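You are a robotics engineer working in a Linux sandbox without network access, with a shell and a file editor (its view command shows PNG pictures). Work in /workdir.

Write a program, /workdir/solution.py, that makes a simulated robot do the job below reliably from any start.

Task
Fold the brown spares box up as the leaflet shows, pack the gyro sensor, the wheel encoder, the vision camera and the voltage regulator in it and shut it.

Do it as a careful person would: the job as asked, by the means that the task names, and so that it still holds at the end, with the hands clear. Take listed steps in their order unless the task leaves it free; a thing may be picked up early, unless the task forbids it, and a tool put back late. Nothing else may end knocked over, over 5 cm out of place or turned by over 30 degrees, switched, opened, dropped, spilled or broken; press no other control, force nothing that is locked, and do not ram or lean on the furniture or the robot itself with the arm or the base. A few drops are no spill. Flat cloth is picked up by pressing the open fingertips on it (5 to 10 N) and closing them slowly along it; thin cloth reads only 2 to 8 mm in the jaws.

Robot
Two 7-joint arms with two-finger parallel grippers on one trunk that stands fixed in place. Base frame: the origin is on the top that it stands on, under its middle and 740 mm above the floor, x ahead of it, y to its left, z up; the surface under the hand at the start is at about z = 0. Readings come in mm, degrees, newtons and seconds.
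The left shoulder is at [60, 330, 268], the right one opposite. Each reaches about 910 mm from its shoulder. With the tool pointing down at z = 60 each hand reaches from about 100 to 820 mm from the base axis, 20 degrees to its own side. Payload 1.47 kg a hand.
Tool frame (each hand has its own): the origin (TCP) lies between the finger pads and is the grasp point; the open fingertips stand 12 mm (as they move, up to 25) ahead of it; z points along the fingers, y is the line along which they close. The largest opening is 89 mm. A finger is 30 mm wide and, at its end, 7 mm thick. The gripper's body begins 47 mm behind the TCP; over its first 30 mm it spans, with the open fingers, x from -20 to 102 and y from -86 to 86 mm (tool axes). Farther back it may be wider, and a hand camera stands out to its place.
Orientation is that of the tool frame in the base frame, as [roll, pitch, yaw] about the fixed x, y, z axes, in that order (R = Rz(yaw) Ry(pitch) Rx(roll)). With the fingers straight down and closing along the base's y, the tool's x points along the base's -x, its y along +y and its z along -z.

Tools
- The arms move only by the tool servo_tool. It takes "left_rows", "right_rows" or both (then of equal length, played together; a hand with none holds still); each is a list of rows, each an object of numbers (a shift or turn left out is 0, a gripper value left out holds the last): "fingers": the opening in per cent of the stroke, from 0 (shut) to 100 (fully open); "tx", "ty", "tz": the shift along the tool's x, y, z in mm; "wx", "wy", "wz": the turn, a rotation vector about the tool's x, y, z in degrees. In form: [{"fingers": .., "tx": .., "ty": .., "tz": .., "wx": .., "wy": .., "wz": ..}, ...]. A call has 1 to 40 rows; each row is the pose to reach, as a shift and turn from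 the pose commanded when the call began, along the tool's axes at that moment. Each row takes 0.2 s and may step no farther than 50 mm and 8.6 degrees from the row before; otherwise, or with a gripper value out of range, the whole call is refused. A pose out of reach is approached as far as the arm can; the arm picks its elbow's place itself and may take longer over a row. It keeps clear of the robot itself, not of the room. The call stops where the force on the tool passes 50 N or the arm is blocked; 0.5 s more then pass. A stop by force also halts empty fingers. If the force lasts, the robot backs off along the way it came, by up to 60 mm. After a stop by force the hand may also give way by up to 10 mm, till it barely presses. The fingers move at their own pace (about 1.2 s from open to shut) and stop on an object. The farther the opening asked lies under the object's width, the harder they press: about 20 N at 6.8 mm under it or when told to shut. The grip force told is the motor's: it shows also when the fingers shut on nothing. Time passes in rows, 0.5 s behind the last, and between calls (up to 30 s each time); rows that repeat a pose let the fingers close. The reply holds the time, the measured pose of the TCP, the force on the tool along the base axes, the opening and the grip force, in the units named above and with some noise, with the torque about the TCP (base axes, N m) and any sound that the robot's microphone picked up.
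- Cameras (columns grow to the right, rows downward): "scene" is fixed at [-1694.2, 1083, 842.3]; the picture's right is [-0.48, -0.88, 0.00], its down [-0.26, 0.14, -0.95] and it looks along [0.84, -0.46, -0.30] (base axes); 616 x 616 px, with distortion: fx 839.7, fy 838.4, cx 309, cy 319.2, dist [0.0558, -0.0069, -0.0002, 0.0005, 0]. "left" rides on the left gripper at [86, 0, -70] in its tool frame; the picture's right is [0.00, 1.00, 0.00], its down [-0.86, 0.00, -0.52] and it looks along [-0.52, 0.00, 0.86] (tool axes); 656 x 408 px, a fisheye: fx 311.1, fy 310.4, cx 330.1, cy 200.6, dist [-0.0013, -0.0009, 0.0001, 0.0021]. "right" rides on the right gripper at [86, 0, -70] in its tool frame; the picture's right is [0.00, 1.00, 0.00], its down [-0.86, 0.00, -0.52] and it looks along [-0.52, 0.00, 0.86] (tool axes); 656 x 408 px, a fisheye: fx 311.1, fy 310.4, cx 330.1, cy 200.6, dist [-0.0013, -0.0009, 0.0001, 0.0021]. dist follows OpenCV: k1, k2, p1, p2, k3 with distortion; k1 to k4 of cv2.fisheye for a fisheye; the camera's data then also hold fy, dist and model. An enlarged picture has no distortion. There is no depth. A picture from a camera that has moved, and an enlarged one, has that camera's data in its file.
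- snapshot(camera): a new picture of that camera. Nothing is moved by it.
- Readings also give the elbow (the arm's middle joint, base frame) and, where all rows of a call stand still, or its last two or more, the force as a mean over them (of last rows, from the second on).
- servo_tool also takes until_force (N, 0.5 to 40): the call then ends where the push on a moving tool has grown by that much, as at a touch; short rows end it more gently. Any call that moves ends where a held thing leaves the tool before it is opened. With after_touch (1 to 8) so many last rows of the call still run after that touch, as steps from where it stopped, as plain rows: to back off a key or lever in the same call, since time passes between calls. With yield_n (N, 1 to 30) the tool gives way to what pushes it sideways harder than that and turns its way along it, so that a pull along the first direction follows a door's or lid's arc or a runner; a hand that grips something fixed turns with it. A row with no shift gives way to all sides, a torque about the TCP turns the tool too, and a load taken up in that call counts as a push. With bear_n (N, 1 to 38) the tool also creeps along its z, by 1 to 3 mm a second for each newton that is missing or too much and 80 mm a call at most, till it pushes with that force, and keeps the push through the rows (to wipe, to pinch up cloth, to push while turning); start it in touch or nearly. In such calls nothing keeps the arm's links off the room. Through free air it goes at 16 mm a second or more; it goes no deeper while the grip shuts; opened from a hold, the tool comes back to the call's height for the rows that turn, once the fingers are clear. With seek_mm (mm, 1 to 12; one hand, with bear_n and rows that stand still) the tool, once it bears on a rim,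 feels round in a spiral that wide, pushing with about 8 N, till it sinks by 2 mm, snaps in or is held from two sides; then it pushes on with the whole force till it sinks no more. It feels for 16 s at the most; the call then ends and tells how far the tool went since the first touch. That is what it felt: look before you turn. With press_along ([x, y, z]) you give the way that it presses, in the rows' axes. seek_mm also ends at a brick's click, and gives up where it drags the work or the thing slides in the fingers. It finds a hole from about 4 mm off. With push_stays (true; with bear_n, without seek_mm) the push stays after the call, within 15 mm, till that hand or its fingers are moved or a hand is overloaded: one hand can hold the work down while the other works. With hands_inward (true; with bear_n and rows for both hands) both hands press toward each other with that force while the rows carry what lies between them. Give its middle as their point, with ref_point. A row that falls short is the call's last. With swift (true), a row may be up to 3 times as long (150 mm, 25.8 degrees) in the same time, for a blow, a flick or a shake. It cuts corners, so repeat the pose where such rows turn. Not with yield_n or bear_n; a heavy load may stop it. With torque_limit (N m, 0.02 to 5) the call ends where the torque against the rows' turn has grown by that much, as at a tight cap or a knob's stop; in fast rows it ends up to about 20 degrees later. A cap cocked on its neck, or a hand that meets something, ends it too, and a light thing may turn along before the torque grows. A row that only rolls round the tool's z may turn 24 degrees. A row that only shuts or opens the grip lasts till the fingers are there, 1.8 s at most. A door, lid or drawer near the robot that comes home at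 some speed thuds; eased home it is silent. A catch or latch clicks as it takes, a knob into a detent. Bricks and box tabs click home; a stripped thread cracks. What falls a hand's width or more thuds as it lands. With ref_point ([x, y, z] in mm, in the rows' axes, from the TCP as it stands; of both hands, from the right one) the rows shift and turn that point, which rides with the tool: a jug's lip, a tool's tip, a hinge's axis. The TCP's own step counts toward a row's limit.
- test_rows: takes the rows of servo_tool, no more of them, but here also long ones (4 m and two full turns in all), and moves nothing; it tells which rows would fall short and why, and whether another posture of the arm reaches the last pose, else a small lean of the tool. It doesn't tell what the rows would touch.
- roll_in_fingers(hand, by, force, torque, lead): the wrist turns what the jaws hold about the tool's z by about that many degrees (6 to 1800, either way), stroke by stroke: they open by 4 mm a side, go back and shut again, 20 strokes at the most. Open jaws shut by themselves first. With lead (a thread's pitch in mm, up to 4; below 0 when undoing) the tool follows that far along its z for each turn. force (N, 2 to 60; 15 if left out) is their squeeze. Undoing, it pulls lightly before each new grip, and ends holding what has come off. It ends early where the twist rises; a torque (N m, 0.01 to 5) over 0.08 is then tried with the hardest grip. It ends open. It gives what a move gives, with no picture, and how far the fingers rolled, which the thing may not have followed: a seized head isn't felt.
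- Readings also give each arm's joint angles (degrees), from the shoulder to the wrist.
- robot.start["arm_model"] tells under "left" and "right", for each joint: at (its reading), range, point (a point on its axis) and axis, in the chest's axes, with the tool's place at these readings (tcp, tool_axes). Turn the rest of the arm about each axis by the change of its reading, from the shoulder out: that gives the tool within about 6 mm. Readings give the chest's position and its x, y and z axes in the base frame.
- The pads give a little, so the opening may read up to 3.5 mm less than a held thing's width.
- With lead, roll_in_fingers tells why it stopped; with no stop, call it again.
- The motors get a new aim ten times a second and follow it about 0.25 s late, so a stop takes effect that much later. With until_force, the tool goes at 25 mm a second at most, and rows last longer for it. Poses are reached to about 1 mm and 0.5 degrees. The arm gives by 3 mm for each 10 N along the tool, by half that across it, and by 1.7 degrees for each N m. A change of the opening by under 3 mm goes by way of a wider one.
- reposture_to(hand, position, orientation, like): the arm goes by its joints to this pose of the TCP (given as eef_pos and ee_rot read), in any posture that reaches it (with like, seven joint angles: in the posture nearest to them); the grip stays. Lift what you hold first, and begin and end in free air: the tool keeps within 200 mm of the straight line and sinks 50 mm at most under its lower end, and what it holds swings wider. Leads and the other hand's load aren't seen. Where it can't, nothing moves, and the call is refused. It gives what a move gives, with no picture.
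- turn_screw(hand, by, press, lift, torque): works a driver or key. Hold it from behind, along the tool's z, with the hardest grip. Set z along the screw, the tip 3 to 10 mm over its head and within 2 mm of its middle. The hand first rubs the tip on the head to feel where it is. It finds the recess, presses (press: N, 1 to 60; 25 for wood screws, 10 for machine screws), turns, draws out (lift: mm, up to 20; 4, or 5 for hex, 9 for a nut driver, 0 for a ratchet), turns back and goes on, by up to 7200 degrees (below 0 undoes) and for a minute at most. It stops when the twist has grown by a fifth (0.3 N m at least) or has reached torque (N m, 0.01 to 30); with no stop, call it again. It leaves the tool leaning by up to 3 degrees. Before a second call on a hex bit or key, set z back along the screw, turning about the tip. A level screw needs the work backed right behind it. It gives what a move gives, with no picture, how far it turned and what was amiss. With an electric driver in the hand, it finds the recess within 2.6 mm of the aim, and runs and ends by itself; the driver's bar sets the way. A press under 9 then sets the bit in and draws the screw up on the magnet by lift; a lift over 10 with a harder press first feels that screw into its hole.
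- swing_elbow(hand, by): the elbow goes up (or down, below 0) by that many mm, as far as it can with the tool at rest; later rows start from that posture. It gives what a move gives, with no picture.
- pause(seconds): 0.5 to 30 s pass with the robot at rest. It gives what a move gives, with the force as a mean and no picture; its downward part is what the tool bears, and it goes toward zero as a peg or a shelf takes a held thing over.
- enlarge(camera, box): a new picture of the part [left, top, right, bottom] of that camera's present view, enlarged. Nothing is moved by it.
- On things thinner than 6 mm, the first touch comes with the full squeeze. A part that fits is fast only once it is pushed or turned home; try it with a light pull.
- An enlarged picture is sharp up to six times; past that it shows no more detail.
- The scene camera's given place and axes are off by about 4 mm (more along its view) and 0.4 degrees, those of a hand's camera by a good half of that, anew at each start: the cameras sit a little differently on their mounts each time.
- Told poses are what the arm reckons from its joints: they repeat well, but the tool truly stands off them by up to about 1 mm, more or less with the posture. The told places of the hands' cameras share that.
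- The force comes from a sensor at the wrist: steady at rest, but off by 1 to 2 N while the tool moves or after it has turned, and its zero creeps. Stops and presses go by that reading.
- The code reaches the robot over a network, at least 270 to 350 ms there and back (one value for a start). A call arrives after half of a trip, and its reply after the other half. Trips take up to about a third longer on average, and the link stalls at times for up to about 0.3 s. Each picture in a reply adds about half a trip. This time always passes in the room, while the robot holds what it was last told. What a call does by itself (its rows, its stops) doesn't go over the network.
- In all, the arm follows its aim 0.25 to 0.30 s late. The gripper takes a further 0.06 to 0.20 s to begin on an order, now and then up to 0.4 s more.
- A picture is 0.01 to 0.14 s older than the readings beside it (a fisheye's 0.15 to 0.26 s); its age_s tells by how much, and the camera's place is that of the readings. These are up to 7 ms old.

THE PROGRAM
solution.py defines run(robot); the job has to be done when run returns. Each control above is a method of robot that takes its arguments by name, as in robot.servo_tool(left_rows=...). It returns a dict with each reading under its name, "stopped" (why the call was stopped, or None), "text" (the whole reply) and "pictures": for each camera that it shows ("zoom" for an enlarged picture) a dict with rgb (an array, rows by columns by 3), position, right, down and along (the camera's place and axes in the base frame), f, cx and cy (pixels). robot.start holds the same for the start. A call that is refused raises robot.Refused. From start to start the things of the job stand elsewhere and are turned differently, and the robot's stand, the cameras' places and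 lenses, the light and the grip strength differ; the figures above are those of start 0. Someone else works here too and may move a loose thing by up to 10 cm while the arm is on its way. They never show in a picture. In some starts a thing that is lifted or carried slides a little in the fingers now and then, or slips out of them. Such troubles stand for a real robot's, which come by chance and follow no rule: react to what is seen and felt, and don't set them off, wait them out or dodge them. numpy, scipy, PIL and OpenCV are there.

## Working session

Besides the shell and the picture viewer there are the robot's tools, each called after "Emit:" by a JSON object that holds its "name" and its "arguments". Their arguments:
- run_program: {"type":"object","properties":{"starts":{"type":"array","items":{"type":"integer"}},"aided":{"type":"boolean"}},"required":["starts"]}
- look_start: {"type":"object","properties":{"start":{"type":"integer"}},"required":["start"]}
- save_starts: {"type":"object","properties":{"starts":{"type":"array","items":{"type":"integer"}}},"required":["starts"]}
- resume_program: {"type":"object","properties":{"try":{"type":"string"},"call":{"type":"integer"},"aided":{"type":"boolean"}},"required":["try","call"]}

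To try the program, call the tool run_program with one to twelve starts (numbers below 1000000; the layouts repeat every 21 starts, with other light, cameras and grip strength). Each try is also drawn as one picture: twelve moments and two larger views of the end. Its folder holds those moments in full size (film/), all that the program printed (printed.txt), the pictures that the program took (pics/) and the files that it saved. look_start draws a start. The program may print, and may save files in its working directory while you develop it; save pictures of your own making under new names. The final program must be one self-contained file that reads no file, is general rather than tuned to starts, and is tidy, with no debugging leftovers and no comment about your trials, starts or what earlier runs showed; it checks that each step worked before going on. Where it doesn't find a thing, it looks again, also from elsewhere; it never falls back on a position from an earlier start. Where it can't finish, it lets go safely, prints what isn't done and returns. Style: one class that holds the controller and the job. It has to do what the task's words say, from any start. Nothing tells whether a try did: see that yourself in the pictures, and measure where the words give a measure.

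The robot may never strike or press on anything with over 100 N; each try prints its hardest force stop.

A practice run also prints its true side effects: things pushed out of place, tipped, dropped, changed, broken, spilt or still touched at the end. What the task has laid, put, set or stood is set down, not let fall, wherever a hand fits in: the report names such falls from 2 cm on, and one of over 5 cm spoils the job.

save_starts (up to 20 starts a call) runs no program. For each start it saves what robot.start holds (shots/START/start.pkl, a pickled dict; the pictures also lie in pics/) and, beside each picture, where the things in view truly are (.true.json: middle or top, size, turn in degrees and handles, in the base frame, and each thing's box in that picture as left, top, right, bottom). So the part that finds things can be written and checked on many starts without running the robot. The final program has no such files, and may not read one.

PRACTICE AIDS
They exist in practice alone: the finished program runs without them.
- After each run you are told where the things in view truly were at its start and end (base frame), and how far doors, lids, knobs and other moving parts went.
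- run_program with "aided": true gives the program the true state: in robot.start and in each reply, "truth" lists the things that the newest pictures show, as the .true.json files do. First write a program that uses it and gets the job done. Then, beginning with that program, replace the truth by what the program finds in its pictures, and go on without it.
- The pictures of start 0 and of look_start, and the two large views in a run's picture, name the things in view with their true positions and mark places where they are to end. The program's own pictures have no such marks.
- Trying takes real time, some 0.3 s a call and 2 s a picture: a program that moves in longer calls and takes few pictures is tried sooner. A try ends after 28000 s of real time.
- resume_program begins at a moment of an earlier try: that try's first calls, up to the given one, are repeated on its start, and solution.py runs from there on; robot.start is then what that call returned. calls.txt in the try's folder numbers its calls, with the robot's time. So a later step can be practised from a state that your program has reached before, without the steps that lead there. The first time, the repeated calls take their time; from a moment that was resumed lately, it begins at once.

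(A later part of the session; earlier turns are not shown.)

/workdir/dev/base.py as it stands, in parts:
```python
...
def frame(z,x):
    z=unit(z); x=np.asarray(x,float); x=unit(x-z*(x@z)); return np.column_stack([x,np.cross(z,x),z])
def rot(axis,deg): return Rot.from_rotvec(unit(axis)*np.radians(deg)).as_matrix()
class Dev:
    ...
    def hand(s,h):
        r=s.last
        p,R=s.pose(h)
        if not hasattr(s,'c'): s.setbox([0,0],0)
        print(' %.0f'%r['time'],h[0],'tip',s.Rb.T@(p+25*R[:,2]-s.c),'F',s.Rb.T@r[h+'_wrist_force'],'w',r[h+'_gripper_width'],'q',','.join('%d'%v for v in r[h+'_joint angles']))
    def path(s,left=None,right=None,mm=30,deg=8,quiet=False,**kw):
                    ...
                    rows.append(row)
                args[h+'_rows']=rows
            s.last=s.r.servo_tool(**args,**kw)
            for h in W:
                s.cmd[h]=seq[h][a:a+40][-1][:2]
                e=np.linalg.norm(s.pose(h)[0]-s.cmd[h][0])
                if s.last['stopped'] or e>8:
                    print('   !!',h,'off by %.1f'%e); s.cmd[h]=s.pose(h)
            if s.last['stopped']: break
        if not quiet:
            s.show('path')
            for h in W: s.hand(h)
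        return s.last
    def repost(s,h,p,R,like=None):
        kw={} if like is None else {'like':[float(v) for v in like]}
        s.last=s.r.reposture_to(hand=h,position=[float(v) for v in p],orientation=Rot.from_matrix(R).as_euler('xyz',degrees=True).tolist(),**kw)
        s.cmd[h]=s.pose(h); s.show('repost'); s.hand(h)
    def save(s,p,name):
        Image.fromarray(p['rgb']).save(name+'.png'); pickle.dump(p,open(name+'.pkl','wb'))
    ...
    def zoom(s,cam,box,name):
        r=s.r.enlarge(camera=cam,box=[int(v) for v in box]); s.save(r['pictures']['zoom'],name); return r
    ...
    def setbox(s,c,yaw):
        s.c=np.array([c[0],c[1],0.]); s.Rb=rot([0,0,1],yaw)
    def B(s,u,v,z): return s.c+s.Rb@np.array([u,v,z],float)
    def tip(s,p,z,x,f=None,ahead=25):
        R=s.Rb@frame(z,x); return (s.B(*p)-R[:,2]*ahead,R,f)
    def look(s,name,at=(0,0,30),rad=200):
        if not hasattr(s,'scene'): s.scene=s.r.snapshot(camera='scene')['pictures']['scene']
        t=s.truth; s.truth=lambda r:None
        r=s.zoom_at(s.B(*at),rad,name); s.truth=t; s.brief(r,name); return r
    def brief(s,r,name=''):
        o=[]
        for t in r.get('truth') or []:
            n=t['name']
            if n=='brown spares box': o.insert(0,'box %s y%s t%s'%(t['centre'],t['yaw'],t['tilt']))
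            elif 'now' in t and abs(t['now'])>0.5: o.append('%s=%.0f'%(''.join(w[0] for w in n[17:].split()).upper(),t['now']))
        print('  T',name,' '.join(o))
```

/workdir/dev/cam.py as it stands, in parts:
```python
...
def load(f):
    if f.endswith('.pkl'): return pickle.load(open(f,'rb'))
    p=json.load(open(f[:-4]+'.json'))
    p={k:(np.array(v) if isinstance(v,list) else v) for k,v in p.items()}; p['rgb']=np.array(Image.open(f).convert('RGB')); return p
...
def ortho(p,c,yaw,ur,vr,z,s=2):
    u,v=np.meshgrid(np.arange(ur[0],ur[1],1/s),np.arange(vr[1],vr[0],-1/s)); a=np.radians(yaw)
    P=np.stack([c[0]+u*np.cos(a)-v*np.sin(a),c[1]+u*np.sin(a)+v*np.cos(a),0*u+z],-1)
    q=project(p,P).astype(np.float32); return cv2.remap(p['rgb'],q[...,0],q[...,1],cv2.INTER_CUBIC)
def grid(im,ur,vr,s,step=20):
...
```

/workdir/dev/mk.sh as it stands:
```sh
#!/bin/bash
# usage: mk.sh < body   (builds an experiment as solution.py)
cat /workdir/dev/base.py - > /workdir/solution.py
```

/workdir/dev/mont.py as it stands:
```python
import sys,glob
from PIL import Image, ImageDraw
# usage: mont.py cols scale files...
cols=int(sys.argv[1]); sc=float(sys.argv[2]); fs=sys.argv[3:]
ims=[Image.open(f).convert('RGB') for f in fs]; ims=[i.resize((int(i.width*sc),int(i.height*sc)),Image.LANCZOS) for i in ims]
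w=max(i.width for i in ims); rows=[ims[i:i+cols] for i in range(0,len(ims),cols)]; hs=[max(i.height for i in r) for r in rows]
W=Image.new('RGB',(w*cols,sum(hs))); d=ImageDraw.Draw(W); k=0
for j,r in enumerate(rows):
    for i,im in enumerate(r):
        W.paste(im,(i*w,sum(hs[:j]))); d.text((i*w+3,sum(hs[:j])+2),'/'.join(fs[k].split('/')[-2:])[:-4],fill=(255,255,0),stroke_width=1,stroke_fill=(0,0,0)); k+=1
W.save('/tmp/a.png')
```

```bash
cd /workdir && tail -3 runs/007_start8/calls.txt; dev/mk.sh <<'EOF'
H=[(None,None,None)]*3
def run(robot):
    d=Dev(robot); d.setbox([161,-164],-3.9)
    p,R=d.cmd['left']; d.path(left=[(p+[0,0,50],R,None),(p+[100,200,150],R,None)])
    def g(a,f=None,r=22):
        t=np.radians(a); e=np.array([np.cos(t),0,np.sin(t)])
        return d.tip(np.array([91.5,0,1.5])+r*e,-e,[0,-1,0],f)
    z,x=[-0.6,0,-0.8],[0,-1,0]
    d.path(right=[d.tip((160,-30,25),z,x),g(33,16,70),g(33,16)])
    d.path(right=[g(33,0)]+H)
    d.look('a',(110,-30,30),150)
    a0=33
    for a in (90,110,130,150):
        d.path(right=[g(b) for b in np.linspace(a0,a,12)]+H)
        print(d.last['right_wrist_torque'])
        d.look('c%d'%a,(80,0,30),150)
        a0=a-40
        d.path(right=[g(b) for b in np.linspace(a,a0,6)]+H)
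        print(d.last['right_wrist_torque'])
        d.path(right=[g(a0,35)]+H,quiet=True)
        d.look('d%d'%a,(80,0,30),150)
        if a==150: break
        d.path(right=[g(a0,0)]+H,quiet=True)
    robot.pause(seconds=30)
    d.look('e',(80,0,30),150)
EOF
```

```text
28 71.3 s enlarge
29 92.7 s pause
30 93.0 s enlarge
```

Emit:
{"name": "resume_program", "arguments": {"try": "007_start8", "call": 25, "aided": true}}

```text
start 8: the program ran to its end; ended at 148 s after 30 calls; force stops 0; side effects: none; picture: runs/008_start8/film.png
truly, at the start (base frame, mm): brown spares box middle [173.0, -165.0, 2.0], turned 2.0 degrees; gyro sensor middle [203.0, -462.0, 17.0], turned 80.0 degrees; brown spares box inside top [173.0, -163.0, 3.0], turned 2.0 degrees; wheel encoder middle [131.0, -492.0, 17.0], turned 87.0 degrees; vision camera middle [59.0, -462.0, 18.0], turned 94.0 degrees; voltage regulator middle [-13.0, -498.0, 17.0], turned 101.0 degrees; brown spares box right back ear middle [284.0, -56.0, 2.0], turned to 0.0 degrees (shut 90.0, open 0.0); brown spares box right side middle [288.0, -160.0, 2.0], turned to 0.0 degrees (shut 90.0, open 0.0); brown spares box right lid wing middle [270.0, 47.0, 2.0], turned to 0.0 degrees (shut 90.0, open 0.0); brown spares box right front ear middle [292.0, -268.0, 2.0], turned to -0.0 degrees (shut 90.0, open 0.0); spares board middle [95.0, -480.0, 5.0], turned 90.0 degrees; brown spares box back wall middle [169.0, -59.0, 2.0], turned to -0.0 degrees (shut 90.0, open 0.0); brown spares box lid middle [165.0, 40.0, 2.0], turned to 0.0 degrees (shut 90.0, open 0.0); brown spares box front wall middle [177.0, -270.0, 2.0], turned to -0.0 degrees (shut 90.0, open 0.0)
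truly, at the end (base frame, mm): brown spares box middle [142.0, -163.0, 2.0], turned -5.0 degrees; gyro sensor middle [203.0, -462.0, 17.0], turned 80.0 degrees; brown spares box inside top [142.0, -162.0, 3.0], turned -5.0 degrees; wheel encoder middle [131.0, -492.0, 17.0], turned 87.0 degrees; vision camera middle [59.0, -462.0, 18.0], turned 94.0 degrees; voltage regulator middle [-13.0, -498.0, 17.0], turned 101.0 degrees; brown spares box right side middle [245.0, -173.0, 22.0], turned to 61.3 degrees (shut 90.0, open 0.0); brown spares box right back ear middle [254.0, -68.0, 22.0], turned to 1.2 degrees (shut 90.0, open 0.0); brown spares box right front ear middle [235.0, -280.0, 22.0], turned to -0.0 degrees (shut 90.0, open 0.0); brown spares box back wall middle [152.0, -58.0, 2.0], turned to 0.0 degrees (shut 90.0, open 0.0); brown spares box front wall middle [133.0, -268.0, 2.0], turned to 0.2 degrees (shut 90.0, open 0.0); brown spares box wall top middle [130.0, -295.0, 2.0], turned to -0.2 degrees (shut 90.0, open 0.0); brown spares box right lid wing middle [266.0, 35.0, 2.0], turned to 0.0 degrees (shut 90.0, open 0.0); brown spares box inner wall middle [128.0, -321.0, 2.0], turned to -0.2 degrees (shut 90.0, open 0.0); brown spares box lid flap middle [169.0, 136.0, 2.0], turned to 0.0 degrees (shut 90.0, open 0.0); brown spares box lid middle [161.0, 41.0, 2.0], turned to -0.0 degrees (shut 90.0, open 0.0)
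truly, parts that move: brown spares box right back ear turns from 90 (shut) to 0 (open) degrees: 0 at the start, 0 to 6.7 on the way, 1.2 at the end; brown spares box right side turns from 90 (shut) to 0 (open) degrees: 0 at the start, 0 to 106.3 on the way, 61.3 at the end; brown spares box right lid wing turns from 90 (shut) to 0 (open) degrees: 0 at the start, 0 to 0 on the way, 0 at the end; brown spares box right front ear turns from 90 (shut) to 0 (open) degrees: -0 at the start, -0 to -0 on the way, -0 at the end; brown spares box back wall turns from 90 (shut) to 0 (open) degrees: -0 at the start, -0.5 to 7.9 on the way, 0 at the end; brown spares box lid turns from 90 (shut) to 0 (open) degrees: 0 at the start, -0.1 to 0.2 on the way, -0 at the end; brown spares box front wall turns from 90 (shut) to 0 (open) degrees: -0 at the start, -2.2 to 0.6 on the way, 0.2 at the end; brown spares box left back ear turns from 90 (shut) to 0 (open) degrees: 0 at the start, 0 to 7.4 on the way, 1.4 at the end
 68 l tip [ 91.1 271.1 152.4] F [-0.2 -0.   0.1] w 0.0 q 9,-45,26,163,46,55,22
 70 r tip [110.1  -0.1  14.3] F [ 0.7 -1.8  3.8] w 15.7 q -29,44,49,123,-7,79,125
 73 r tip [109.8  -0.2  13.1] F [-0.2 -2.2  2.4] w 2.9 q -29,44,49,123,-7,79,124
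  T a box [162.0, -164.0, 2.0] y-4.0 t0 RS=33 RBE=1
 78 r tip [90.9 -0.3 23.6] F [ 0.2 -2.7  1.6] w 2.9 q -108,25,139,171,-31,32,153
[0.31, 0.18, 0.0]
  T c90 box [161.0, -162.0, 2.0] y-4.0 t0 RS=89 RBE=1
 82 r tip [105.8  -0.1  18.4] F [ 0.1 -2.5  2.2] w 2.9 q -98,-26,120,136,37,75,86
[0.27, -0.23, -0.22]
  T d90 box [162.0, -163.0, 2.0] y-4.0 t0 RS=47 RBE=1
 91 r tip [85.9 -0.8 22.4] F [ 0.4 -2.3  1.6] w 2.9 q -133,27,175,180,-42,20,175
[0.35, 0.18, 0.04]
  T c110 box [162.0, -164.0, 2.0] y-4.0 t0 RS=106 RBE=1 FW=1 LS=1
 94 r tip [100.4  -0.3  22.7] F [ 0.3 -2.5  2. ] w 2.9 q -99,3,127,153,12,49,112
[0.3, -0.12, -0.15]
  T d110 box [160.0, -164.0, 2.0] y-4.0 t0 RS=56 RBE=1 FW=1
   !! right off by 21.4
 102 r tip [86.4 -0.1 25. ] F [ 0.2 -1.4  4.9] w 2.9 q -132,29,174,181,-42,21,175
[0.04, 0.18, -0.03]
  T c130 box [163.0, -165.0, 2.0] y-4.0 t0 RS=106 RBE=1 LS=1
   !! right off by 11.7
 104 r tip [86.9 -0.5 25.1] F [ 0.4 -1.5  1.9] w 2.9 q -132,29,174,181,-42,21,174
[0.23, 0.16, 0.06]
  T d130 box [145.0, -163.0, 2.0] y-5.0 t0 RS=60 RBE=1
   !! right off by 37.7
 112 r tip [86.3  1.1 26. ] F [ 0.8 -2.1  5.7] w 3.2 q -132,29,175,181,-42,21,175
[0.34, 0.14, -0.01]
  T c150 box [163.0, -165.0, 2.0] y-4.0 t0 RS=106 RBE=1 LS=1
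 113 r tip [86.6  0.7 26. ] F [-0.2 -1.3  4.5] w 3.2 q -132,29,174,181,-42,21,175
[0.47, 0.15, 0.08]
  T d150 box [142.0, -163.0, 2.0] y-5.0 t0 RS=61 RBE=1
  T e box [142.0, -163.0, 2.0] y-5.0 t0 RS=61 RBE=1
```

```bash
cd /workdir && sed -n 28,40p runs/008_start8/calls.txt | tr '\n' ';'; dev/mk.sh <<'EOF'
H=[(None,None,None)]*3
import time
def run(robot):
    d=Dev(robot); d.setbox([161,-164],-3.9)
    def g(a,f=None,r=22):
        t=np.radians(a); e=np.array([np.cos(t),0,np.sin(t)])
        return d.tip(np.array([91.5,0,1.5])+r*e,-e,[0,-1,0],f)
    d.path(right=[g(b) for b in np.linspace(33,90,8)],quiet=True)
    for s in (0.5,1,2,4,8,15,30,30,30,30,30):
        t0=time.time()
        r=robot.pause(seconds=s); print(r['time'],r['right_wrist_torque'],r['right_wrist_force'],round(time.time()-t0,1))
    d.path(right=[g(b) for b in np.linspace(90,55,6)]+H,quiet=True)
    d.path(right=[g(55,35)]+H,quiet=True); print(d.last['right_wrist_torque'])
    d.look('a',(80,0,30),150)
    robot.pause(seconds=30)
    d.look('b',(80,0,30),150)
    d.path(right=[g(55,0)]+H,quiet=True)
    for k in range(4):
        p,R=d.cmd['right']; d.path(right=[(p+[-10,-5,0],R,None)]+H,mm=4)
    d.look('c',(0,0,30),250)
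    for k in range(3):
        p,R=d.cmd['right']; d.path(right=[(p+[0,0,15],R,None)]+H,mm=4)
    d.look('d',(0,0,30),250)
EOF
```

```text
28 72.8 s servo_tool;29 73.1 s snapshot;30 73.7 s enlarge;31 78.0 s servo_tool;32 78.4 s enlarge;33 81.7 s servo_tool;34 84.0 s servo_tool;35 84.3 s enlarge;36 87.3 s servo_tool;37 90.6 s servo_tool;38 90.9 s enlarge;39 94.3 s servo_tool;40 96.5 s servo_tool;
```

Emit:
{"name": "resume_program", "arguments": {"try": "008_start8", "call": 30, "aided": true}}

```text
start 8: the program ran to its end; ended at 324 s after 28 calls; force stops 0; side effects: spares box right side is still touched; picture: runs/009_start8/film.png
truly, at the start (base frame, mm): brown spares box middle [173.0, -165.0, 2.0], turned 2.0 degrees; gyro sensor middle [203.0, -462.0, 17.0], turned 80.0 degrees; brown spares box inside top [173.0, -163.0, 3.0], turned 2.0 degrees; wheel encoder middle [131.0, -492.0, 17.0], turned 87.0 degrees; vision camera middle [59.0, -462.0, 18.0], turned 94.0 degrees; voltage regulator middle [-13.0, -498.0, 17.0], turned 101.0 degrees; brown spares box right back ear middle [284.0, -56.0, 2.0], turned to 0.0 degrees (shut 90.0, open 0.0); brown spares box right side middle [288.0, -160.0, 2.0], turned to 0.0 degrees (shut 90.0, open 0.0); brown spares box right lid wing middle [270.0, 47.0, 2.0], turned to 0.0 degrees (shut 90.0, open 0.0); brown spares box right front ear middle [292.0, -268.0, 2.0], turned to -0.0 degrees (shut 90.0, open 0.0); spares board middle [95.0, -480.0, 5.0], turned 90.0 degrees; brown spares box back wall middle [169.0, -59.0, 2.0], turned to -0.0 degrees (shut 90.0, open 0.0); brown spares box lid middle [165.0, 40.0, 2.0], turned to 0.0 degrees (shut 90.0, open 0.0); brown spares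 box front wall middle [177.0, -270.0, 2.0], turned to -0.0 degrees (shut 90.0, open 0.0)
truly, at the end (base frame, mm): brown spares box middle [124.0, -181.0, 29.0], turned -4.0 degrees; gyro sensor middle [203.0, -462.0, 17.0], turned 80.0 degrees; brown spares box inside top [124.0, -179.0, 30.0], turned -4.0 degrees; wheel encoder middle [131.0, -492.0, 17.0], turned 87.0 degrees; vision camera middle [59.0, -462.0, 18.0], turned 94.0 degrees; brown spares box right side middle [227.0, -189.0, 66.0], turned to 43.7 degrees (shut 90.0, open 0.0); brown spares box right front ear middle [219.0, -296.0, 66.0], turned to -0.0 degrees (shut 90.0, open 0.0); brown spares box right back ear middle [234.0, -85.0, 67.0], turned to 1.0 degrees (shut 90.0, open 0.0); brown spares box right lid wing middle [243.0, 19.0, 48.0], turned to 0.0 degrees (shut 90.0, open 0.0); brown spares box front wall middle [116.0, -286.0, 28.0], turned to -0.5 degrees (shut 90.0, open 0.0); brown spares box back wall middle [132.0, -76.0, 28.0], turned to -0.8 degrees (shut 90.0, open 0.0); brown spares box wall top middle [114.0, -313.0, 28.0], turned to -0.2 degrees (shut 90.0, open 0.0); brown spares box lid flap middle [148.0, 119.0, 26.0], turned to -0.0 degrees (shut 90.0, open 0.0); brown spares box inner wall middle [112.0, -339.0, 28.0], turned to -0.3 degrees (shut 90.0, open 0.0); brown spares box lid middle [140.0, 23.0, 27.0], turned to -0.1 degrees (shut 90.0, open 0.0); brown spares box left side middle [12.0, -173.0, 6.0], turned to 0.6 degrees (shut 90.0, open 0.0)
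truly, parts that move: brown spares box right back ear turns from 90 (shut) to 0 (open) degrees: 0 at the start, 0 to 1.2 on the way, 1 at the end; brown spares box right side turns from 90 (shut) to 0 (open) degrees: 0 at the start, 0 to 88.9 on the way, 43.7 at the end; brown spares box right lid wing turns from 90 (shut) to 0 (open) degrees: 0 at the start, 0 to 0 on the way, 0 at the end; brown spares box right front ear turns from 90 (shut) to 0 (open) degrees: -0 at the start, -0 to -0 on the way, -0 at the end; brown spares box back wall turns from 90 (shut) to 0 (open) degrees: -0 at the start, -0.8 to 0.1 on the way, -0.8 at the end; brown spares box lid turns from 90 (shut) to 0 (open) degrees: 0 at the start, -0.1 to 0.2 on the way, -0.1 at the end; brown spares box front wall turns from 90 (shut) to 0 (open) degrees: -0 at the start, -0.5 to 0.6 on the way, -0.5 at the end; brown spares box left back ear turns from 90 (shut) to 0 (open) degrees: 1.4 at the start, 1.4 to 1.4 on the way, 1.4 at the end
79.1 [0.39, 0.2, -0.02] [0.1, -2.3, 1.8] 1.4
80.9 [0.43, 0.15, -0.03] [-0.1, -2.5, 1.8] 1.4
83.7 [0.37, 0.16, 0.02] [0.3, -2.3, 1.7] 2.3
88.5 [0.43, 0.15, -0.02] [0.0, -2.5, 1.6] 3.8
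97.3 [0.39, 0.1, 0.01] [0.2, -2.4, 1.9] 6.7
113.1 [0.42, 0.12, 0.01] [0.4, -2.6, 2.1] 11.8
143.9 [0.42, 0.11, 0.0] [0.2, -2.4, 1.7] 24.7
174.8 [0.33, 0.13, 0.0] [0.3, -2.3, 1.7] 26.2
205.6 [0.33, 0.14, 0.0] [0.3, -2.2, 1.8] 28.1
236.4 [0.28, 0.11, 0.0] [0.2, -2.0, 2.1] 31.2
267.2 [0.35, 0.16, -0.02] [0.4, -2.3, 2.0] 29.3
[0.28, -0.24, -0.19]
  T a box [162.0, -161.0, 2.0] y-4.0 t0 RS=52 RBE=1 FW=1
  T b box [162.0, -161.0, 2.0] y-4.0 t0 RS=52 RBE=1 FW=1
 310 r tip [94.7 -5.3 19.2] F [ 0.4 -2.3  2.3] w 2.9 q -44,18,66,145,0,57,120
 312 r tip [ 85.1 -10.7  19.5] F [ 0.4 -2.2  2.5] w 2.9 q -47,16,69,148,1,57,118
 314 r tip [ 75.  -17.   19.3] F [ 0.  -1.9  2.5] w 2.9 q -50,13,72,150,4,57,115
 316 r tip [ 65.9 -22.2  19.1] F [ 0.2 -1.9  2.5] w 2.9 q -54,9,76,152,8,56,112
  T c box [122.0, -181.0, 2.0] y-4.0 t0 RS=55 RBE=1 FW=1
 319 r tip [ 66.1 -22.1  34.7] F [ 0.4 -2.1  1.9] w 2.9 q -59,-4,83,151,22,63,100
 321 r tip [ 65.9 -22.   49.7] F [ 0.5 -2.3  2. ] w 2.9 q -52,-12,76,150,27,69,95
 323 r tip [ 65.8 -22.2  64.4] F [ 0.2 -2.2  1.7] w 2.9 q -48,-17,71,149,30,74,93
  T d box [124.0, -181.0, 29.0] y-4.0 t11 RS=44 RBE=1 BW=-1
```

```bash
cd /workdir
cat > dev/kin.py <<'EOF'
import numpy as np, pickle
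from scipy.spatial.transform import Rotation as Rot
M=pickle.load(open('/workdir/shots/0/start.pkl','rb'))['arm_model']
def fk(h,q):
    m=M[h]; R=np.eye(3); t=np.array([0,0,268.]); P=[];A=[]
    for i in range(7):
        a=np.array(m['axis'][i]); p=np.array(m['point'][i]); P.append(R@p+t); A.append(R@a)
        Ri=Rot.from_rotvec(a*np.radians(q[i]-m['at'][i])).as_matrix(); t=t+R@(p-Ri@p); R=R@Ri
    return R@np.array(m['tcp'])+t,R@np.array(m['tool_axes']).T,np.array(P),np.array(A)
EOF
python3 - <<'EOF'
import sys; sys.path.insert(0,'/workdir/dev')
from cam import *
def ray(i,uv):
    p=pickle.load(open(f'/workdir/shots/{i}/start.pkl','rb'))['pictures']['scene']
    K=np.array([[p['f'],0,p['cx']],[0,p['fy'],p['cy']],[0,0,1]])
    x=cv2.undistortPoints(np.array([[uv]],float),K,np.array(p['dist']))[0,0]
    d=p['right']*x[0]+p['down']*x[1]+p['along']; return p['position'],d/np.linalg.norm(d)
def plane(i,a,b):
    o,d=ray(i,a);_,e=ray(i,b);n=np.cross(d,e);n/=np.linalg.norm(n);return n,n@o
PL=[plane(0,(369,350),(408,130)),plane(3,(424,330),(473,80)),plane(6,(482,320),(598,20)),plane(5,(402,350),(513,20)),plane(9,(392,350),(492,20)),plane(16,(143,210),(80,20))]
N=np.array([p[0] for p in PL]);b=np.array([p[1] for p in PL])
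for z in (80,200,400,600,750):
    x,res,_,_=np.linalg.lstsq(N[:,:2],b-N[:,2]*z,rcond=None);print(z,x.round(),res)
for i in (4,17):
  p=pickle.load(open(f'/workdir/shots/{i}/start.pkl','rb'))['pictures']['scene']
  Image.fromarray(grid(ortho(p,(0,0),0,(-150,650),(-500,450),0,1),(-150,650),(-500,450),1,50)).save(f'/tmp/o{i}.png')
p=pickle.load(open(f'/workdir/shots/16/start.pkl','rb'))['pictures']['scene']
for uv in [(108,303),(108,318),(160,343),(160,375)]:
    o,d=ray(16,uv); print(uv,(o-d*o[1]/d[1]).round())
for uv in [(432,343),(433,355)]:
    o,d=ray(6,uv); print(uv,(o+d*(0-o[1])/d[1]).round())
EOF
python3 dev/mont.py 2 1 /tmp/o4.png /tmp/o17.png
```

```text
80 [-8. 10.] [786.21190338]
200 [-39.   9.] [577.08919114]
400 [-91.   8.] [341.38008427]
600 [-142.    7.] [246.70691098]
750 [-181.    6.] [268.25686243]
(108, 303) [-122.    0.  106.]
(108, 318) [-124.    0.   82.]
(160, 343) [-48.   0.  39.]
(160, 375) [-51.   0. -15.]
(432, 343) [ 77.   0. 115.]
(433, 355) [73.  0. 95.]
```

View /tmp/a.png

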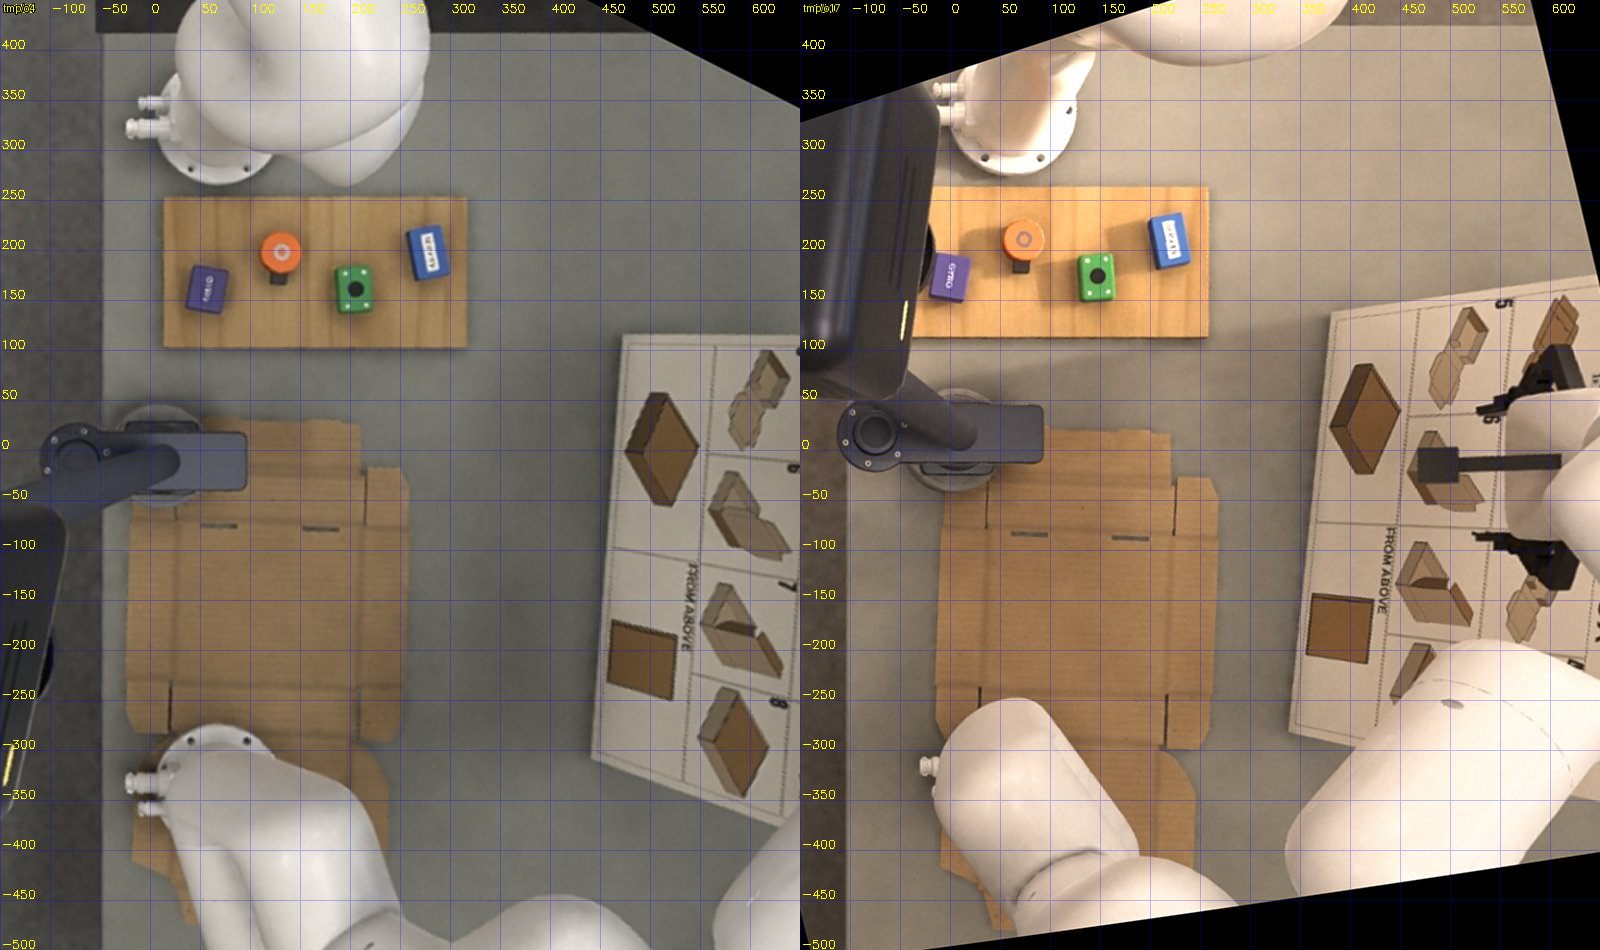

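```bash
cd /workdir
cat > dev/kin.py <<'EOF'
import numpy as np, pickle
from scipy.spatial.transform import Rotation as Rot
from base import frame,unit,rot
M=pickle.load(open('/workdir/shots/0/start.pkl','rb'))['arm_model']
for h in M: M[h]={k:np.array(v,float) for k,v in M[h].items()}
def rod(a,t):
    K=np.array([[0,-a[2],a[1]],[a[2],0,-a[0]],[-a[1],a[0],0]]); return np.eye(3)+np.sin(t)*K+(1-np.cos(t))*K@K
def fk(h,q):
    m=M[h]; R=np.eye(3); t=np.array([0,0,268.]); P=[];A=[]
    for i in range(7):
        a=m['axis'][i]; p=m['point'][i]; P.append(R@p+t); A.append(R@a)
        Ri=rod(a,np.radians(q[i]-m['at'][i])); t=t+R@(p-Ri@p); R=R@Ri
    return R@m['tcp']+t,R@m['tool_axes'].T,np.array(P),np.array(A)
def ik(h,p,R,q,n=60):
    q=np.array(q,float); rg=M[h]['range']
    for _ in range(n):
        t,Rt,P,A=fk(h,q); e=np.r_[(p-t)/300,Rot.from_matrix(R@Rt.T).as_rotvec()]
        if np.abs(e).max()<1e-3: break
        J=np.vstack([np.cross(A,t-P).T/300,A.T]); dq=np.degrees(J.T@np.linalg.solve(J@J.T+1e-3*np.eye(6),e))
        q=np.clip(q+dq*min(1,15/np.abs(dq).max()),rg[:,0],rg[:,1])
    return q,np.abs(e).max()<3e-3
def follow(h,q,p,R):
    p0,R0,_,_=fk(h,q); rv=Rot.from_matrix(R0.T@R).as_rotvec(); n=int(max(np.linalg.norm(p-p0)/20,np.linalg.norm(rv)/.1))+1; Q=[]
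    for i in range(1,n+1):
        q,ok=ik(h,p0+(p-p0)*i/n,R0@Rot.from_rotvec(rv*i/n).as_matrix(),q); Q.append(q)
    return Q,ok
def line(a,b,r,n): return [np.r_[a+(b-a)*t,r] for t in np.linspace(0,1,n)]
def hand_s(w=0):
    k=36+w*.4
    S=[(0,0,-20,18),(0,k,-55,16),(0,-k,-55,16),(90,0,-78,20),(60,0,-105,12),(-52,0,-100,20),(-52,0,-115,20)]
    for z in(-80,-105,-130): S+=[(0,20,z,36),(0,-20,z,36)]
    return np.array(S,float)
def spheres(h,q,w=0):
    t,R,P,A=fk(h,q); H=hand_s(w); H[:,:3]=H[:,:3]@R.T+t
    z=R[:,2]; a5=A[4]*np.sign(A[4]@(P[4]-P[3]))
    wr=line(t-160*z,t-250*z,40,4)+line(t-247*z,P[5],40,3)+line(P[5],P[5]-a5*200,45,5)
    up=line(P[5]-a5*200,P[5]-a5*300,45,3)+line(P[3],P[2],52,2)+line(P[2],P[1],50,6)
    return H,np.array(wr),np.array(up)
MAST=np.array(line(np.array([0,0,0]),np.array([0,0,40]),50,2)+line(np.array([-100,12,97]),np.array([66,12,97]),18,9)+line(np.array([-100,-12,97]),np.array([66,-12,97]),18,9)+line(np.array([0,0,110]),np.array([-170,0,750]),18,25))
def col(h): y=330 if h=='left' else -330; return np.array(line(np.array([60,y,20]),np.array([60,y,160]),48,5)+line(np.array([60,y,220]),np.array([60,y,268]),62,2))
def gap(A,B): return (np.linalg.norm(A[:,None,:3]-B[None,:,:3],axis=2)-A[:,None,3]-B[None,:,3]).min()
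def clear(h,q,w=0,lx=330):
    H,W,U=spheres(h,q,w); al=np.vstack([H,W,U]); n=np.array([-np.cos(.44),0,np.sin(.44)])
    low=al[(al[:,2]<265+al[:,3])&(al[:,1]<170)]
    o='left' if h=='right' else 'right'
    return dict(mast=gap(al,MAST),own=gap(np.vstack([H,W]),col(h)),oth=gap(al,col(o)),leaf=((low[:,:3]-[lx,0,0])@n-low[:,3]).min() if len(low) else 999)
def fmt(c): return ' '.join('%s=%d'%kv for kv in c.items())
def home(h,p,R):
    y=330 if h=='left' else -330; s=-1 if h=='left' else 1
    w=p-247*R[:,2]; az=np.degrees(np.arctan2(w[1]-y,w[0]-60)); xa=np.degrees(np.arctan2(R[1,0],R[0,0]))
    return ik(h,p,R,[s*az,0,0,140,0,40,np.clip(s*((az-xa+180)%360-180),-170,170)])
def tip(p,z,x,a=25):
    R=frame(z,x); return np.array(p,float)-a*R[:,2],R
EOF
cd dev; python3 - <<'EOF'
from kin import *
rng=np.random.default_rng(0)
def best(h,p,R,w=0):
    out=[]
    for i in range(40):
        rg=M[h]['range']; q,ok=ik(h,p,R,rng.uniform(rg[:,0],rg[:,1]))
        if ok: c=clear(h,q,w); out.append((min(c['mast'],c['own'],3*np.minimum(q-rg[:,0],rg[:,1]-q).min()),q,c))
    out.sort(key=lambda o:-o[0]); return out[:1]
for P in ([69,198,10],[-3,162,10],[141,162,10],[119,198,10],[213,198,10]):
  for h,z,x in (('left',[0,0,-1],[0,-1,0]),('left',[0,.3,-1],[0,-1,0]),('left',[0,.5,-1],[0,-1,0]),('right',[0,0,-1],[0,-1,0])):
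    p,R=tip(P,z,x); q,ok=home(h,p,R); print(P,h,z,ok,q.round(),fmt(clear(h,q,60)))
    if not ok:
        for o in best(h,p,R,60): print('       any',o[1].round(),fmt(o[2]))
EOF
```

```text
[69, 198, 10] left [0, 0, -1] False [  86. -116.    0.  181.    0.  102.   -4.] mast=137 own=-36 oth=388 leaf=334
       any [-147.   15. -139.  168. -156.  -25.  141.] mast=59 own=13 oth=365 leaf=264
[69, 198, 10] left [0, 0.3, -1] True [ 87. -31.   0. 180.  -1.  47.  -2.] mast=33 own=23 oth=344 leaf=229
[69, 198, 10] left [0, 0.5, -1] True [ 88. -16.   0. 171.  -1.  52.  -1.] mast=31 own=69 oth=303 leaf=200
[69, 198, 10] right [0, 0, -1] True [ 96.  27.  -8. 115.   6.  38. 175.] mast=59 own=264 oth=13 leaf=264
[-3, 162, 10] left [0, 0, -1] False [111. -43.   0. 181.   0.  35.  21.] mast=-3 own=17 oth=294 leaf=300
       any [  13.  -42.   77.  167. -116.  -47.  121.] mast=24 own=64 oth=338 leaf=269
[-3, 162, 10] left [0, 0.3, -1] True [106. -18.  -0. 172.   7.  43.  10.] mast=-6 own=65 oth=313 leaf=267
[-3, 162, 10] left [0, 0.5, -1] True [103.  -7.   0. 163.   8.  51.   7.] mast=-28 own=109 oth=272 leaf=265
[-3, 162, 10] right [0, 0, -1] True [  97.   23.    0.  123.   -0.   35. -173.] mast=21 own=246 oth=64 leaf=269
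[141, 162, 10] left [0, 0, -1] False [ 64. -38.   0. 181.   0.  32. -26.] mast=69 own=17 oth=309 leaf=139
       any [ -35.  -45.   79.  166. -114.  -49.   74.] mast=59 own=73 oth=341 leaf=139
[141, 162, 10] left [0, 0.3, -1] True [ 70. -17.  -0. 171.  -8.  43. -13.] mast=45 own=70 oth=316 leaf=137
[141, 162, 10] left [0, 0.5, -1] True [ 73.  -7.  -0. 162. -10.  51.  -9.] mast=48 own=113 oth=276 leaf=135
[141, 162, 10] right [0, 0, -1] True [ 81.  23.  -0. 122.   0.  35. 171.] mast=59 own=248 oth=73 leaf=139
[119, 198, 10] left [0, 0, -1] False [  66. -116.    0.  181.    0.   98.  -24.] mast=164 own=-18 oth=389 leaf=999
       any [ 146.  -26.  -60.  170.  135.  -32. -141.] mast=72 own=31 oth=361 leaf=219
[119, 198, 10] left [0, 0.3, -1] True [ 73. -28.   0. 178.  -7.  46. -12.] mast=51 own=31 oth=348 leaf=183
[119, 198, 10] left [0, 0.5, -1] True [ 75. -14.  -0. 170.  -8.  51.  -8.] mast=49 own=75 oth=307 leaf=155
[119, 198, 10] right [0, 0, -1] True [ 84.  28.  -0. 114.   0.  38. 173.] mast=72 own=266 oth=31 leaf=219
[213, 198, 10] left [0, 0, -1] False [ 41. -31.   0. 181.   0.  28. -49.] mast=142 own=17 oth=388 leaf=130
       any [ -62.  -55.   83.  164. -107.  -59.   47.] mast=51 own=97 oth=332 leaf=133
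[213, 198, 10] left [0, 0.3, -1] True [ 50. -16.   0. 170. -17.  40. -26.] mast=125 own=71 oth=371 leaf=98
[213, 198, 10] left [0, 0.5, -1] True [ 56.  -7.  -1. 163. -20.  49. -18.] mast=124 own=109 oth=331 leaf=70
[213, 198, 10] right [0, 0, -1] True [ 74.  30.   0. 110.   0.  40. 164.] mast=138 own=275 oth=97 leaf=134
```

```bash
cd /workdir && python3 - <<'EOF'
s=open('dev/base.py').read()
s=s.replace("""s.c=np.array([c[0],c[1],0.]); s.Rb=rot([0,0,1],yaw)""","""s.c=np.array([c[0],c[1],0.]); s.Rb=rot([0,0,1],yaw)
        if s.Rb[0,0]<0: s.Rb[:,0]*=-1""")
s=s.replace("R=s.Rb@frame(z,x);","R=frame(s.Rb@np.array(z,float),s.Rb@np.array(x,float));")
s+='''    def track(s,name,at=(0,0,30),rad=200):
        r=s.look(name,at,rad)
        for t in r['truth']:
            if t['name']=='brown spares box': c,y=t['centre'],t['yaw']
        s.setbox(c,y)
    def rel(s,h,dp,f=None):
        p,R=s.cmd[h]; return (p+s.Rb@np.array(dp,float),R,f)
H=[(None,None,None)]*3
DOWN=[0,0,-1]
'''
open('dev/base.py','w').write(s)
EOF
dev/mk.sh <<'EOF'
def run(robot):
    d=Dev(robot); d.scene=robot.start['pictures']['scene']; d.setbox([109,-148],178.2)
    xl=[0,1,0]; xr=[0,-1,0]
    d.path(left=[([220,200,300],frame(DOWN,[0,-1,0]),None),d.tip((60,0,200),DOWN,xl,None,12)],right=[([500,-100,330],frame(DOWN,[0,1,0]),0),([380,-300,330],None,None)])
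    d.path(left=[d.tip((10,20,120),DOWN,xl,None,12),d.tip((10,20,10),DOWN,xl,None,12)])
    d.path(left=[d.rel('left',[0,0,-20])],mm=2,until_force=5)
    d.path(left=[d.rel('left',[0,0,-2])]+H,mm=2)
    z=d.cmd['left'][0][2]-12
    d.setbox([150,-120],188)
    d.path(left=[d.tip((10,20,z),DOWN,xl,None,12)],mm=6); d.look('a')
    d.setbox([150,-120],180)
    d.path(left=[d.tip((10,20,z),DOWN,xl,None,12)],mm=6,deg=2); d.track('b')
    d.path(left=[d.rel('left',[0,0,30]),d.tip((-30,-10,25),[0.1,0,-1],xl,0),*H,*H,d.tip((-30,-10,8),[0.1,0,-1],xl,0)])
    d.path(left=[d.rel('left',[0,0,-20])],mm=2,until_force=5)
    d.path(left=[d.rel('left',[0,0,-6])]+H,mm=2)
    zr=[-0.1,0,-1]
    d.path(right=[d.tip((155,20,200),zr,xr),d.tip((155,20,6),zr,xr)])
    d.path(right=[d.rel('right',[0,0,-15])],mm=1,until_force=3); d.hand('left')
    d.path(right=[d.rel('right',[0,0,0.3])]+H)
    d.path(right=[d.rel('right',[-16,0,0])],mm=1,until_force=5)
    d.path(right=[d.rel('right',[-1,0,0])]+H)
    d.zoom('right',[230,130,430,330],'c')
    d.path(right=[d.rel('right',[-0.3,0,5])]+H,mm=2)
    d.path(right=[d.rel('right',[-1.5,0,7])]+H,mm=2)
    d.brief(d.zoom('right',[230,130,430,330],'d')); d.look('e')
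EOF
```

```text
(no output)
```

Emit:
{"name": "run_program", "arguments": {"starts": [4], "aided": true}}

```text
start 4: the program crashed; ended at 12 s after 6 calls; force stops 0; side effects: none; picture: runs/010_start4/film.png
truly, at the start (base frame, mm): brown spares box middle [109.0, -148.0, 2.0], turned 178.0 degrees; gyro sensor middle [47.0, 162.0, 17.0], turned -100.0 degrees; brown spares box inside top [109.0, -149.0, 3.0], turned 178.0 degrees; wheel encoder middle [119.0, 192.0, 17.0], turned -93.0 degrees; vision camera middle [191.0, 162.0, 18.0], turned -86.0 degrees; voltage regulator middle [263.0, 198.0, 17.0], turned -79.0 degrees; leaflet middle [540.0, -98.0, 133.0], turned -94.0 degrees; brown spares box left front ear middle [227.0, -44.0, 2.0], turned to -0.0 degrees (shut 90.0, open 0.0); brown spares box left side middle [224.0, -151.0, 2.0], turned to 0.0 degrees (shut 90.0, open 0.0)
truly, at the end (base frame, mm): brown spares box middle [109.0, -148.0, 2.0], turned 178.0 degrees; gyro sensor middle [47.0, 162.0, 17.0], turned -100.0 degrees; brown spares box inside top [109.0, -149.0, 3.0], turned 178.0 degrees; wheel encoder middle [119.0, 192.0, 17.0], turned -93.0 degrees; vision camera middle [191.0, 162.0, 18.0], turned -86.0 degrees; voltage regulator middle [263.0, 198.0, 17.0], turned -79.0 degrees; leaflet middle [540.0, -98.0, 133.0], turned -94.0 degrees; spares board middle [155.0, 180.0, 5.0], turned -90.0 degrees; brown spares box inner wall middle [114.0, 11.0, 2.0], turned to 0.0 degrees (shut 90.0, open 0.0); brown spares box wall top middle [113.0, -16.0, 2.0], turned to -0.0 degrees (shut 90.0, open 0.0); brown spares box left front ear middle [227.0, -44.0, 2.0], turned to -0.0 degrees (shut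 90.0, open 0.0); brown spares box front wall middle [112.0, -43.0, 2.0], turned to -0.0 degrees (shut 90.0, open 0.0); brown spares box right front ear middle [-3.0, -37.0, 2.0], turned to -0.0 degrees (shut 90.0, open 0.0); brown spares box left side middle [224.0, -151.0, 2.0], turned to 0.0 degrees (shut 90.0, open 0.0); brown spares box left back ear middle [221.0, -256.0, 2.0], turned to 0.0 degrees (shut 90.0, open 0.0)
truly, parts that move: brown spares box left front ear turns from 90 (shut) to 0 (open) degrees: -0 at the start, -0 to -0 on the way, -0 at the end; brown spares box left side turns from 90 (shut) to 0 (open) degrees: 0 at the start, 0 to 0 on the way, 0 at the end; brown spares box inner wall turns from 90 (shut) to 0 (open) degrees: 0 at the start, 0 to 0 on the way, 0 at the end; brown spares box wall top turns from 90 (shut) to 0 (open) degrees: -0 at the start, -0 to -0 on the way, -0 at the end; brown spares box front wall turns from 90 (shut) to 0 (open) degrees: -0 at the start, -0 to -0 on the way, -0 at the end; brown spares box right front ear turns from 90 (shut) to 0 (open) degrees: -0 at the start, -0 to -0 on the way, -0 at the end; brown spares box left back ear turns from 90 (shut) to 0 (open) degrees: 0 at the start, 0 to 0 on the way, 0 at the end
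   !! left off by 332.8
   !! right off by 197.5
 5 l tip [  97.1 -321.   266.9] F [-0.1 -0.4  0.3] w 88.8 q -129,-115,1,126,7,169,146
 5 r tip [372.  -29.1 305.6] F [-0.2 -0.8  0.4] w 0.0 q 14,-2,10,103,0,79,-65
   !! left off by 443.8
 6 l tip [  96.9 -321.1  267.2] F [ 0.1 -0.2  0.3] w 88.8 q -129,-115,1,126,6,169,146
   !! left off by 20.0
 8 l tip [  96.9 -321.1  267.2] F [ 0.1 -0.   0. ] w 88.8 q -129,-115,1,126,6,169,146
 9 l tip [  96.9 -321.1  267.2] F [-0.1  0.  -0.1] w 88.8 q -129,-115,1,126,6,169,146
   !! left off by 218.4
Traceback (most recent call last):
  File "solution.py", line 117, in run
    d.path(left=[d.tip((10,20,z),DOWN,xl,None,12)],mm=6); d.look('a')
    ~~~~~~^^^^^^^^^^^^^^^^^^^^^^^^^^^^^^^^^^^^^^^^^^^^^^
  File "solution.py", line 51, in path
    s.last=s.r.servo_tool(**args,**kw)
           ~~~~~~~~~~~~~~^^^^^^^^^^^^^
Refused: row 1 steps farther than a row can; nothing moved
```

```bash
cd /workdir && python3 - <<'EOF'
s=open('dev/base.py').read()
k=open('dev/kin.py').read()
s=s.replace("if s.last['stopped']: break","if s.last['stopped'] or e>8: break")
s=s.replace("H=[(None,None,None)]*3","""    def go(s,h,w):
        q,ok=home(h,w[0],w[1]); s.repost(h,w[0],w[1],q)
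H=[(None,None,None)]*3""")
import pickle
M=pickle.load(open('shots/0/start.pkl','rb'))['arm_model']
s+="M="+repr(M)+"\n"+k[k.index("for h in M"):k.index("def follow")]+k[k.index("def home"):k.index("def tip")]
open('dev/base.py','w').write(s)
s=open('solution.py').read(); s=s[s.index('def run(robot)'):]
a=s.index("    d.path(left=[([220"); b=s.index("    d.path(left=[d.tip((10,20,120)")
s=s[:a]+"""    d.go('right',([380,-260,330],frame(DOWN,[0,1,0]))); d.go('left',([250,100,300],frame(DOWN,[0,-1,0])))
    d.path(left=[d.tip((60,0,200),DOWN,xl,None,12)],right=[(None,None,0)])
"""+s[b:]
open('/tmp/b.py','w').write(s)
EOF
dev/mk.sh < /tmp/b.py
```

```text
(no output)
```

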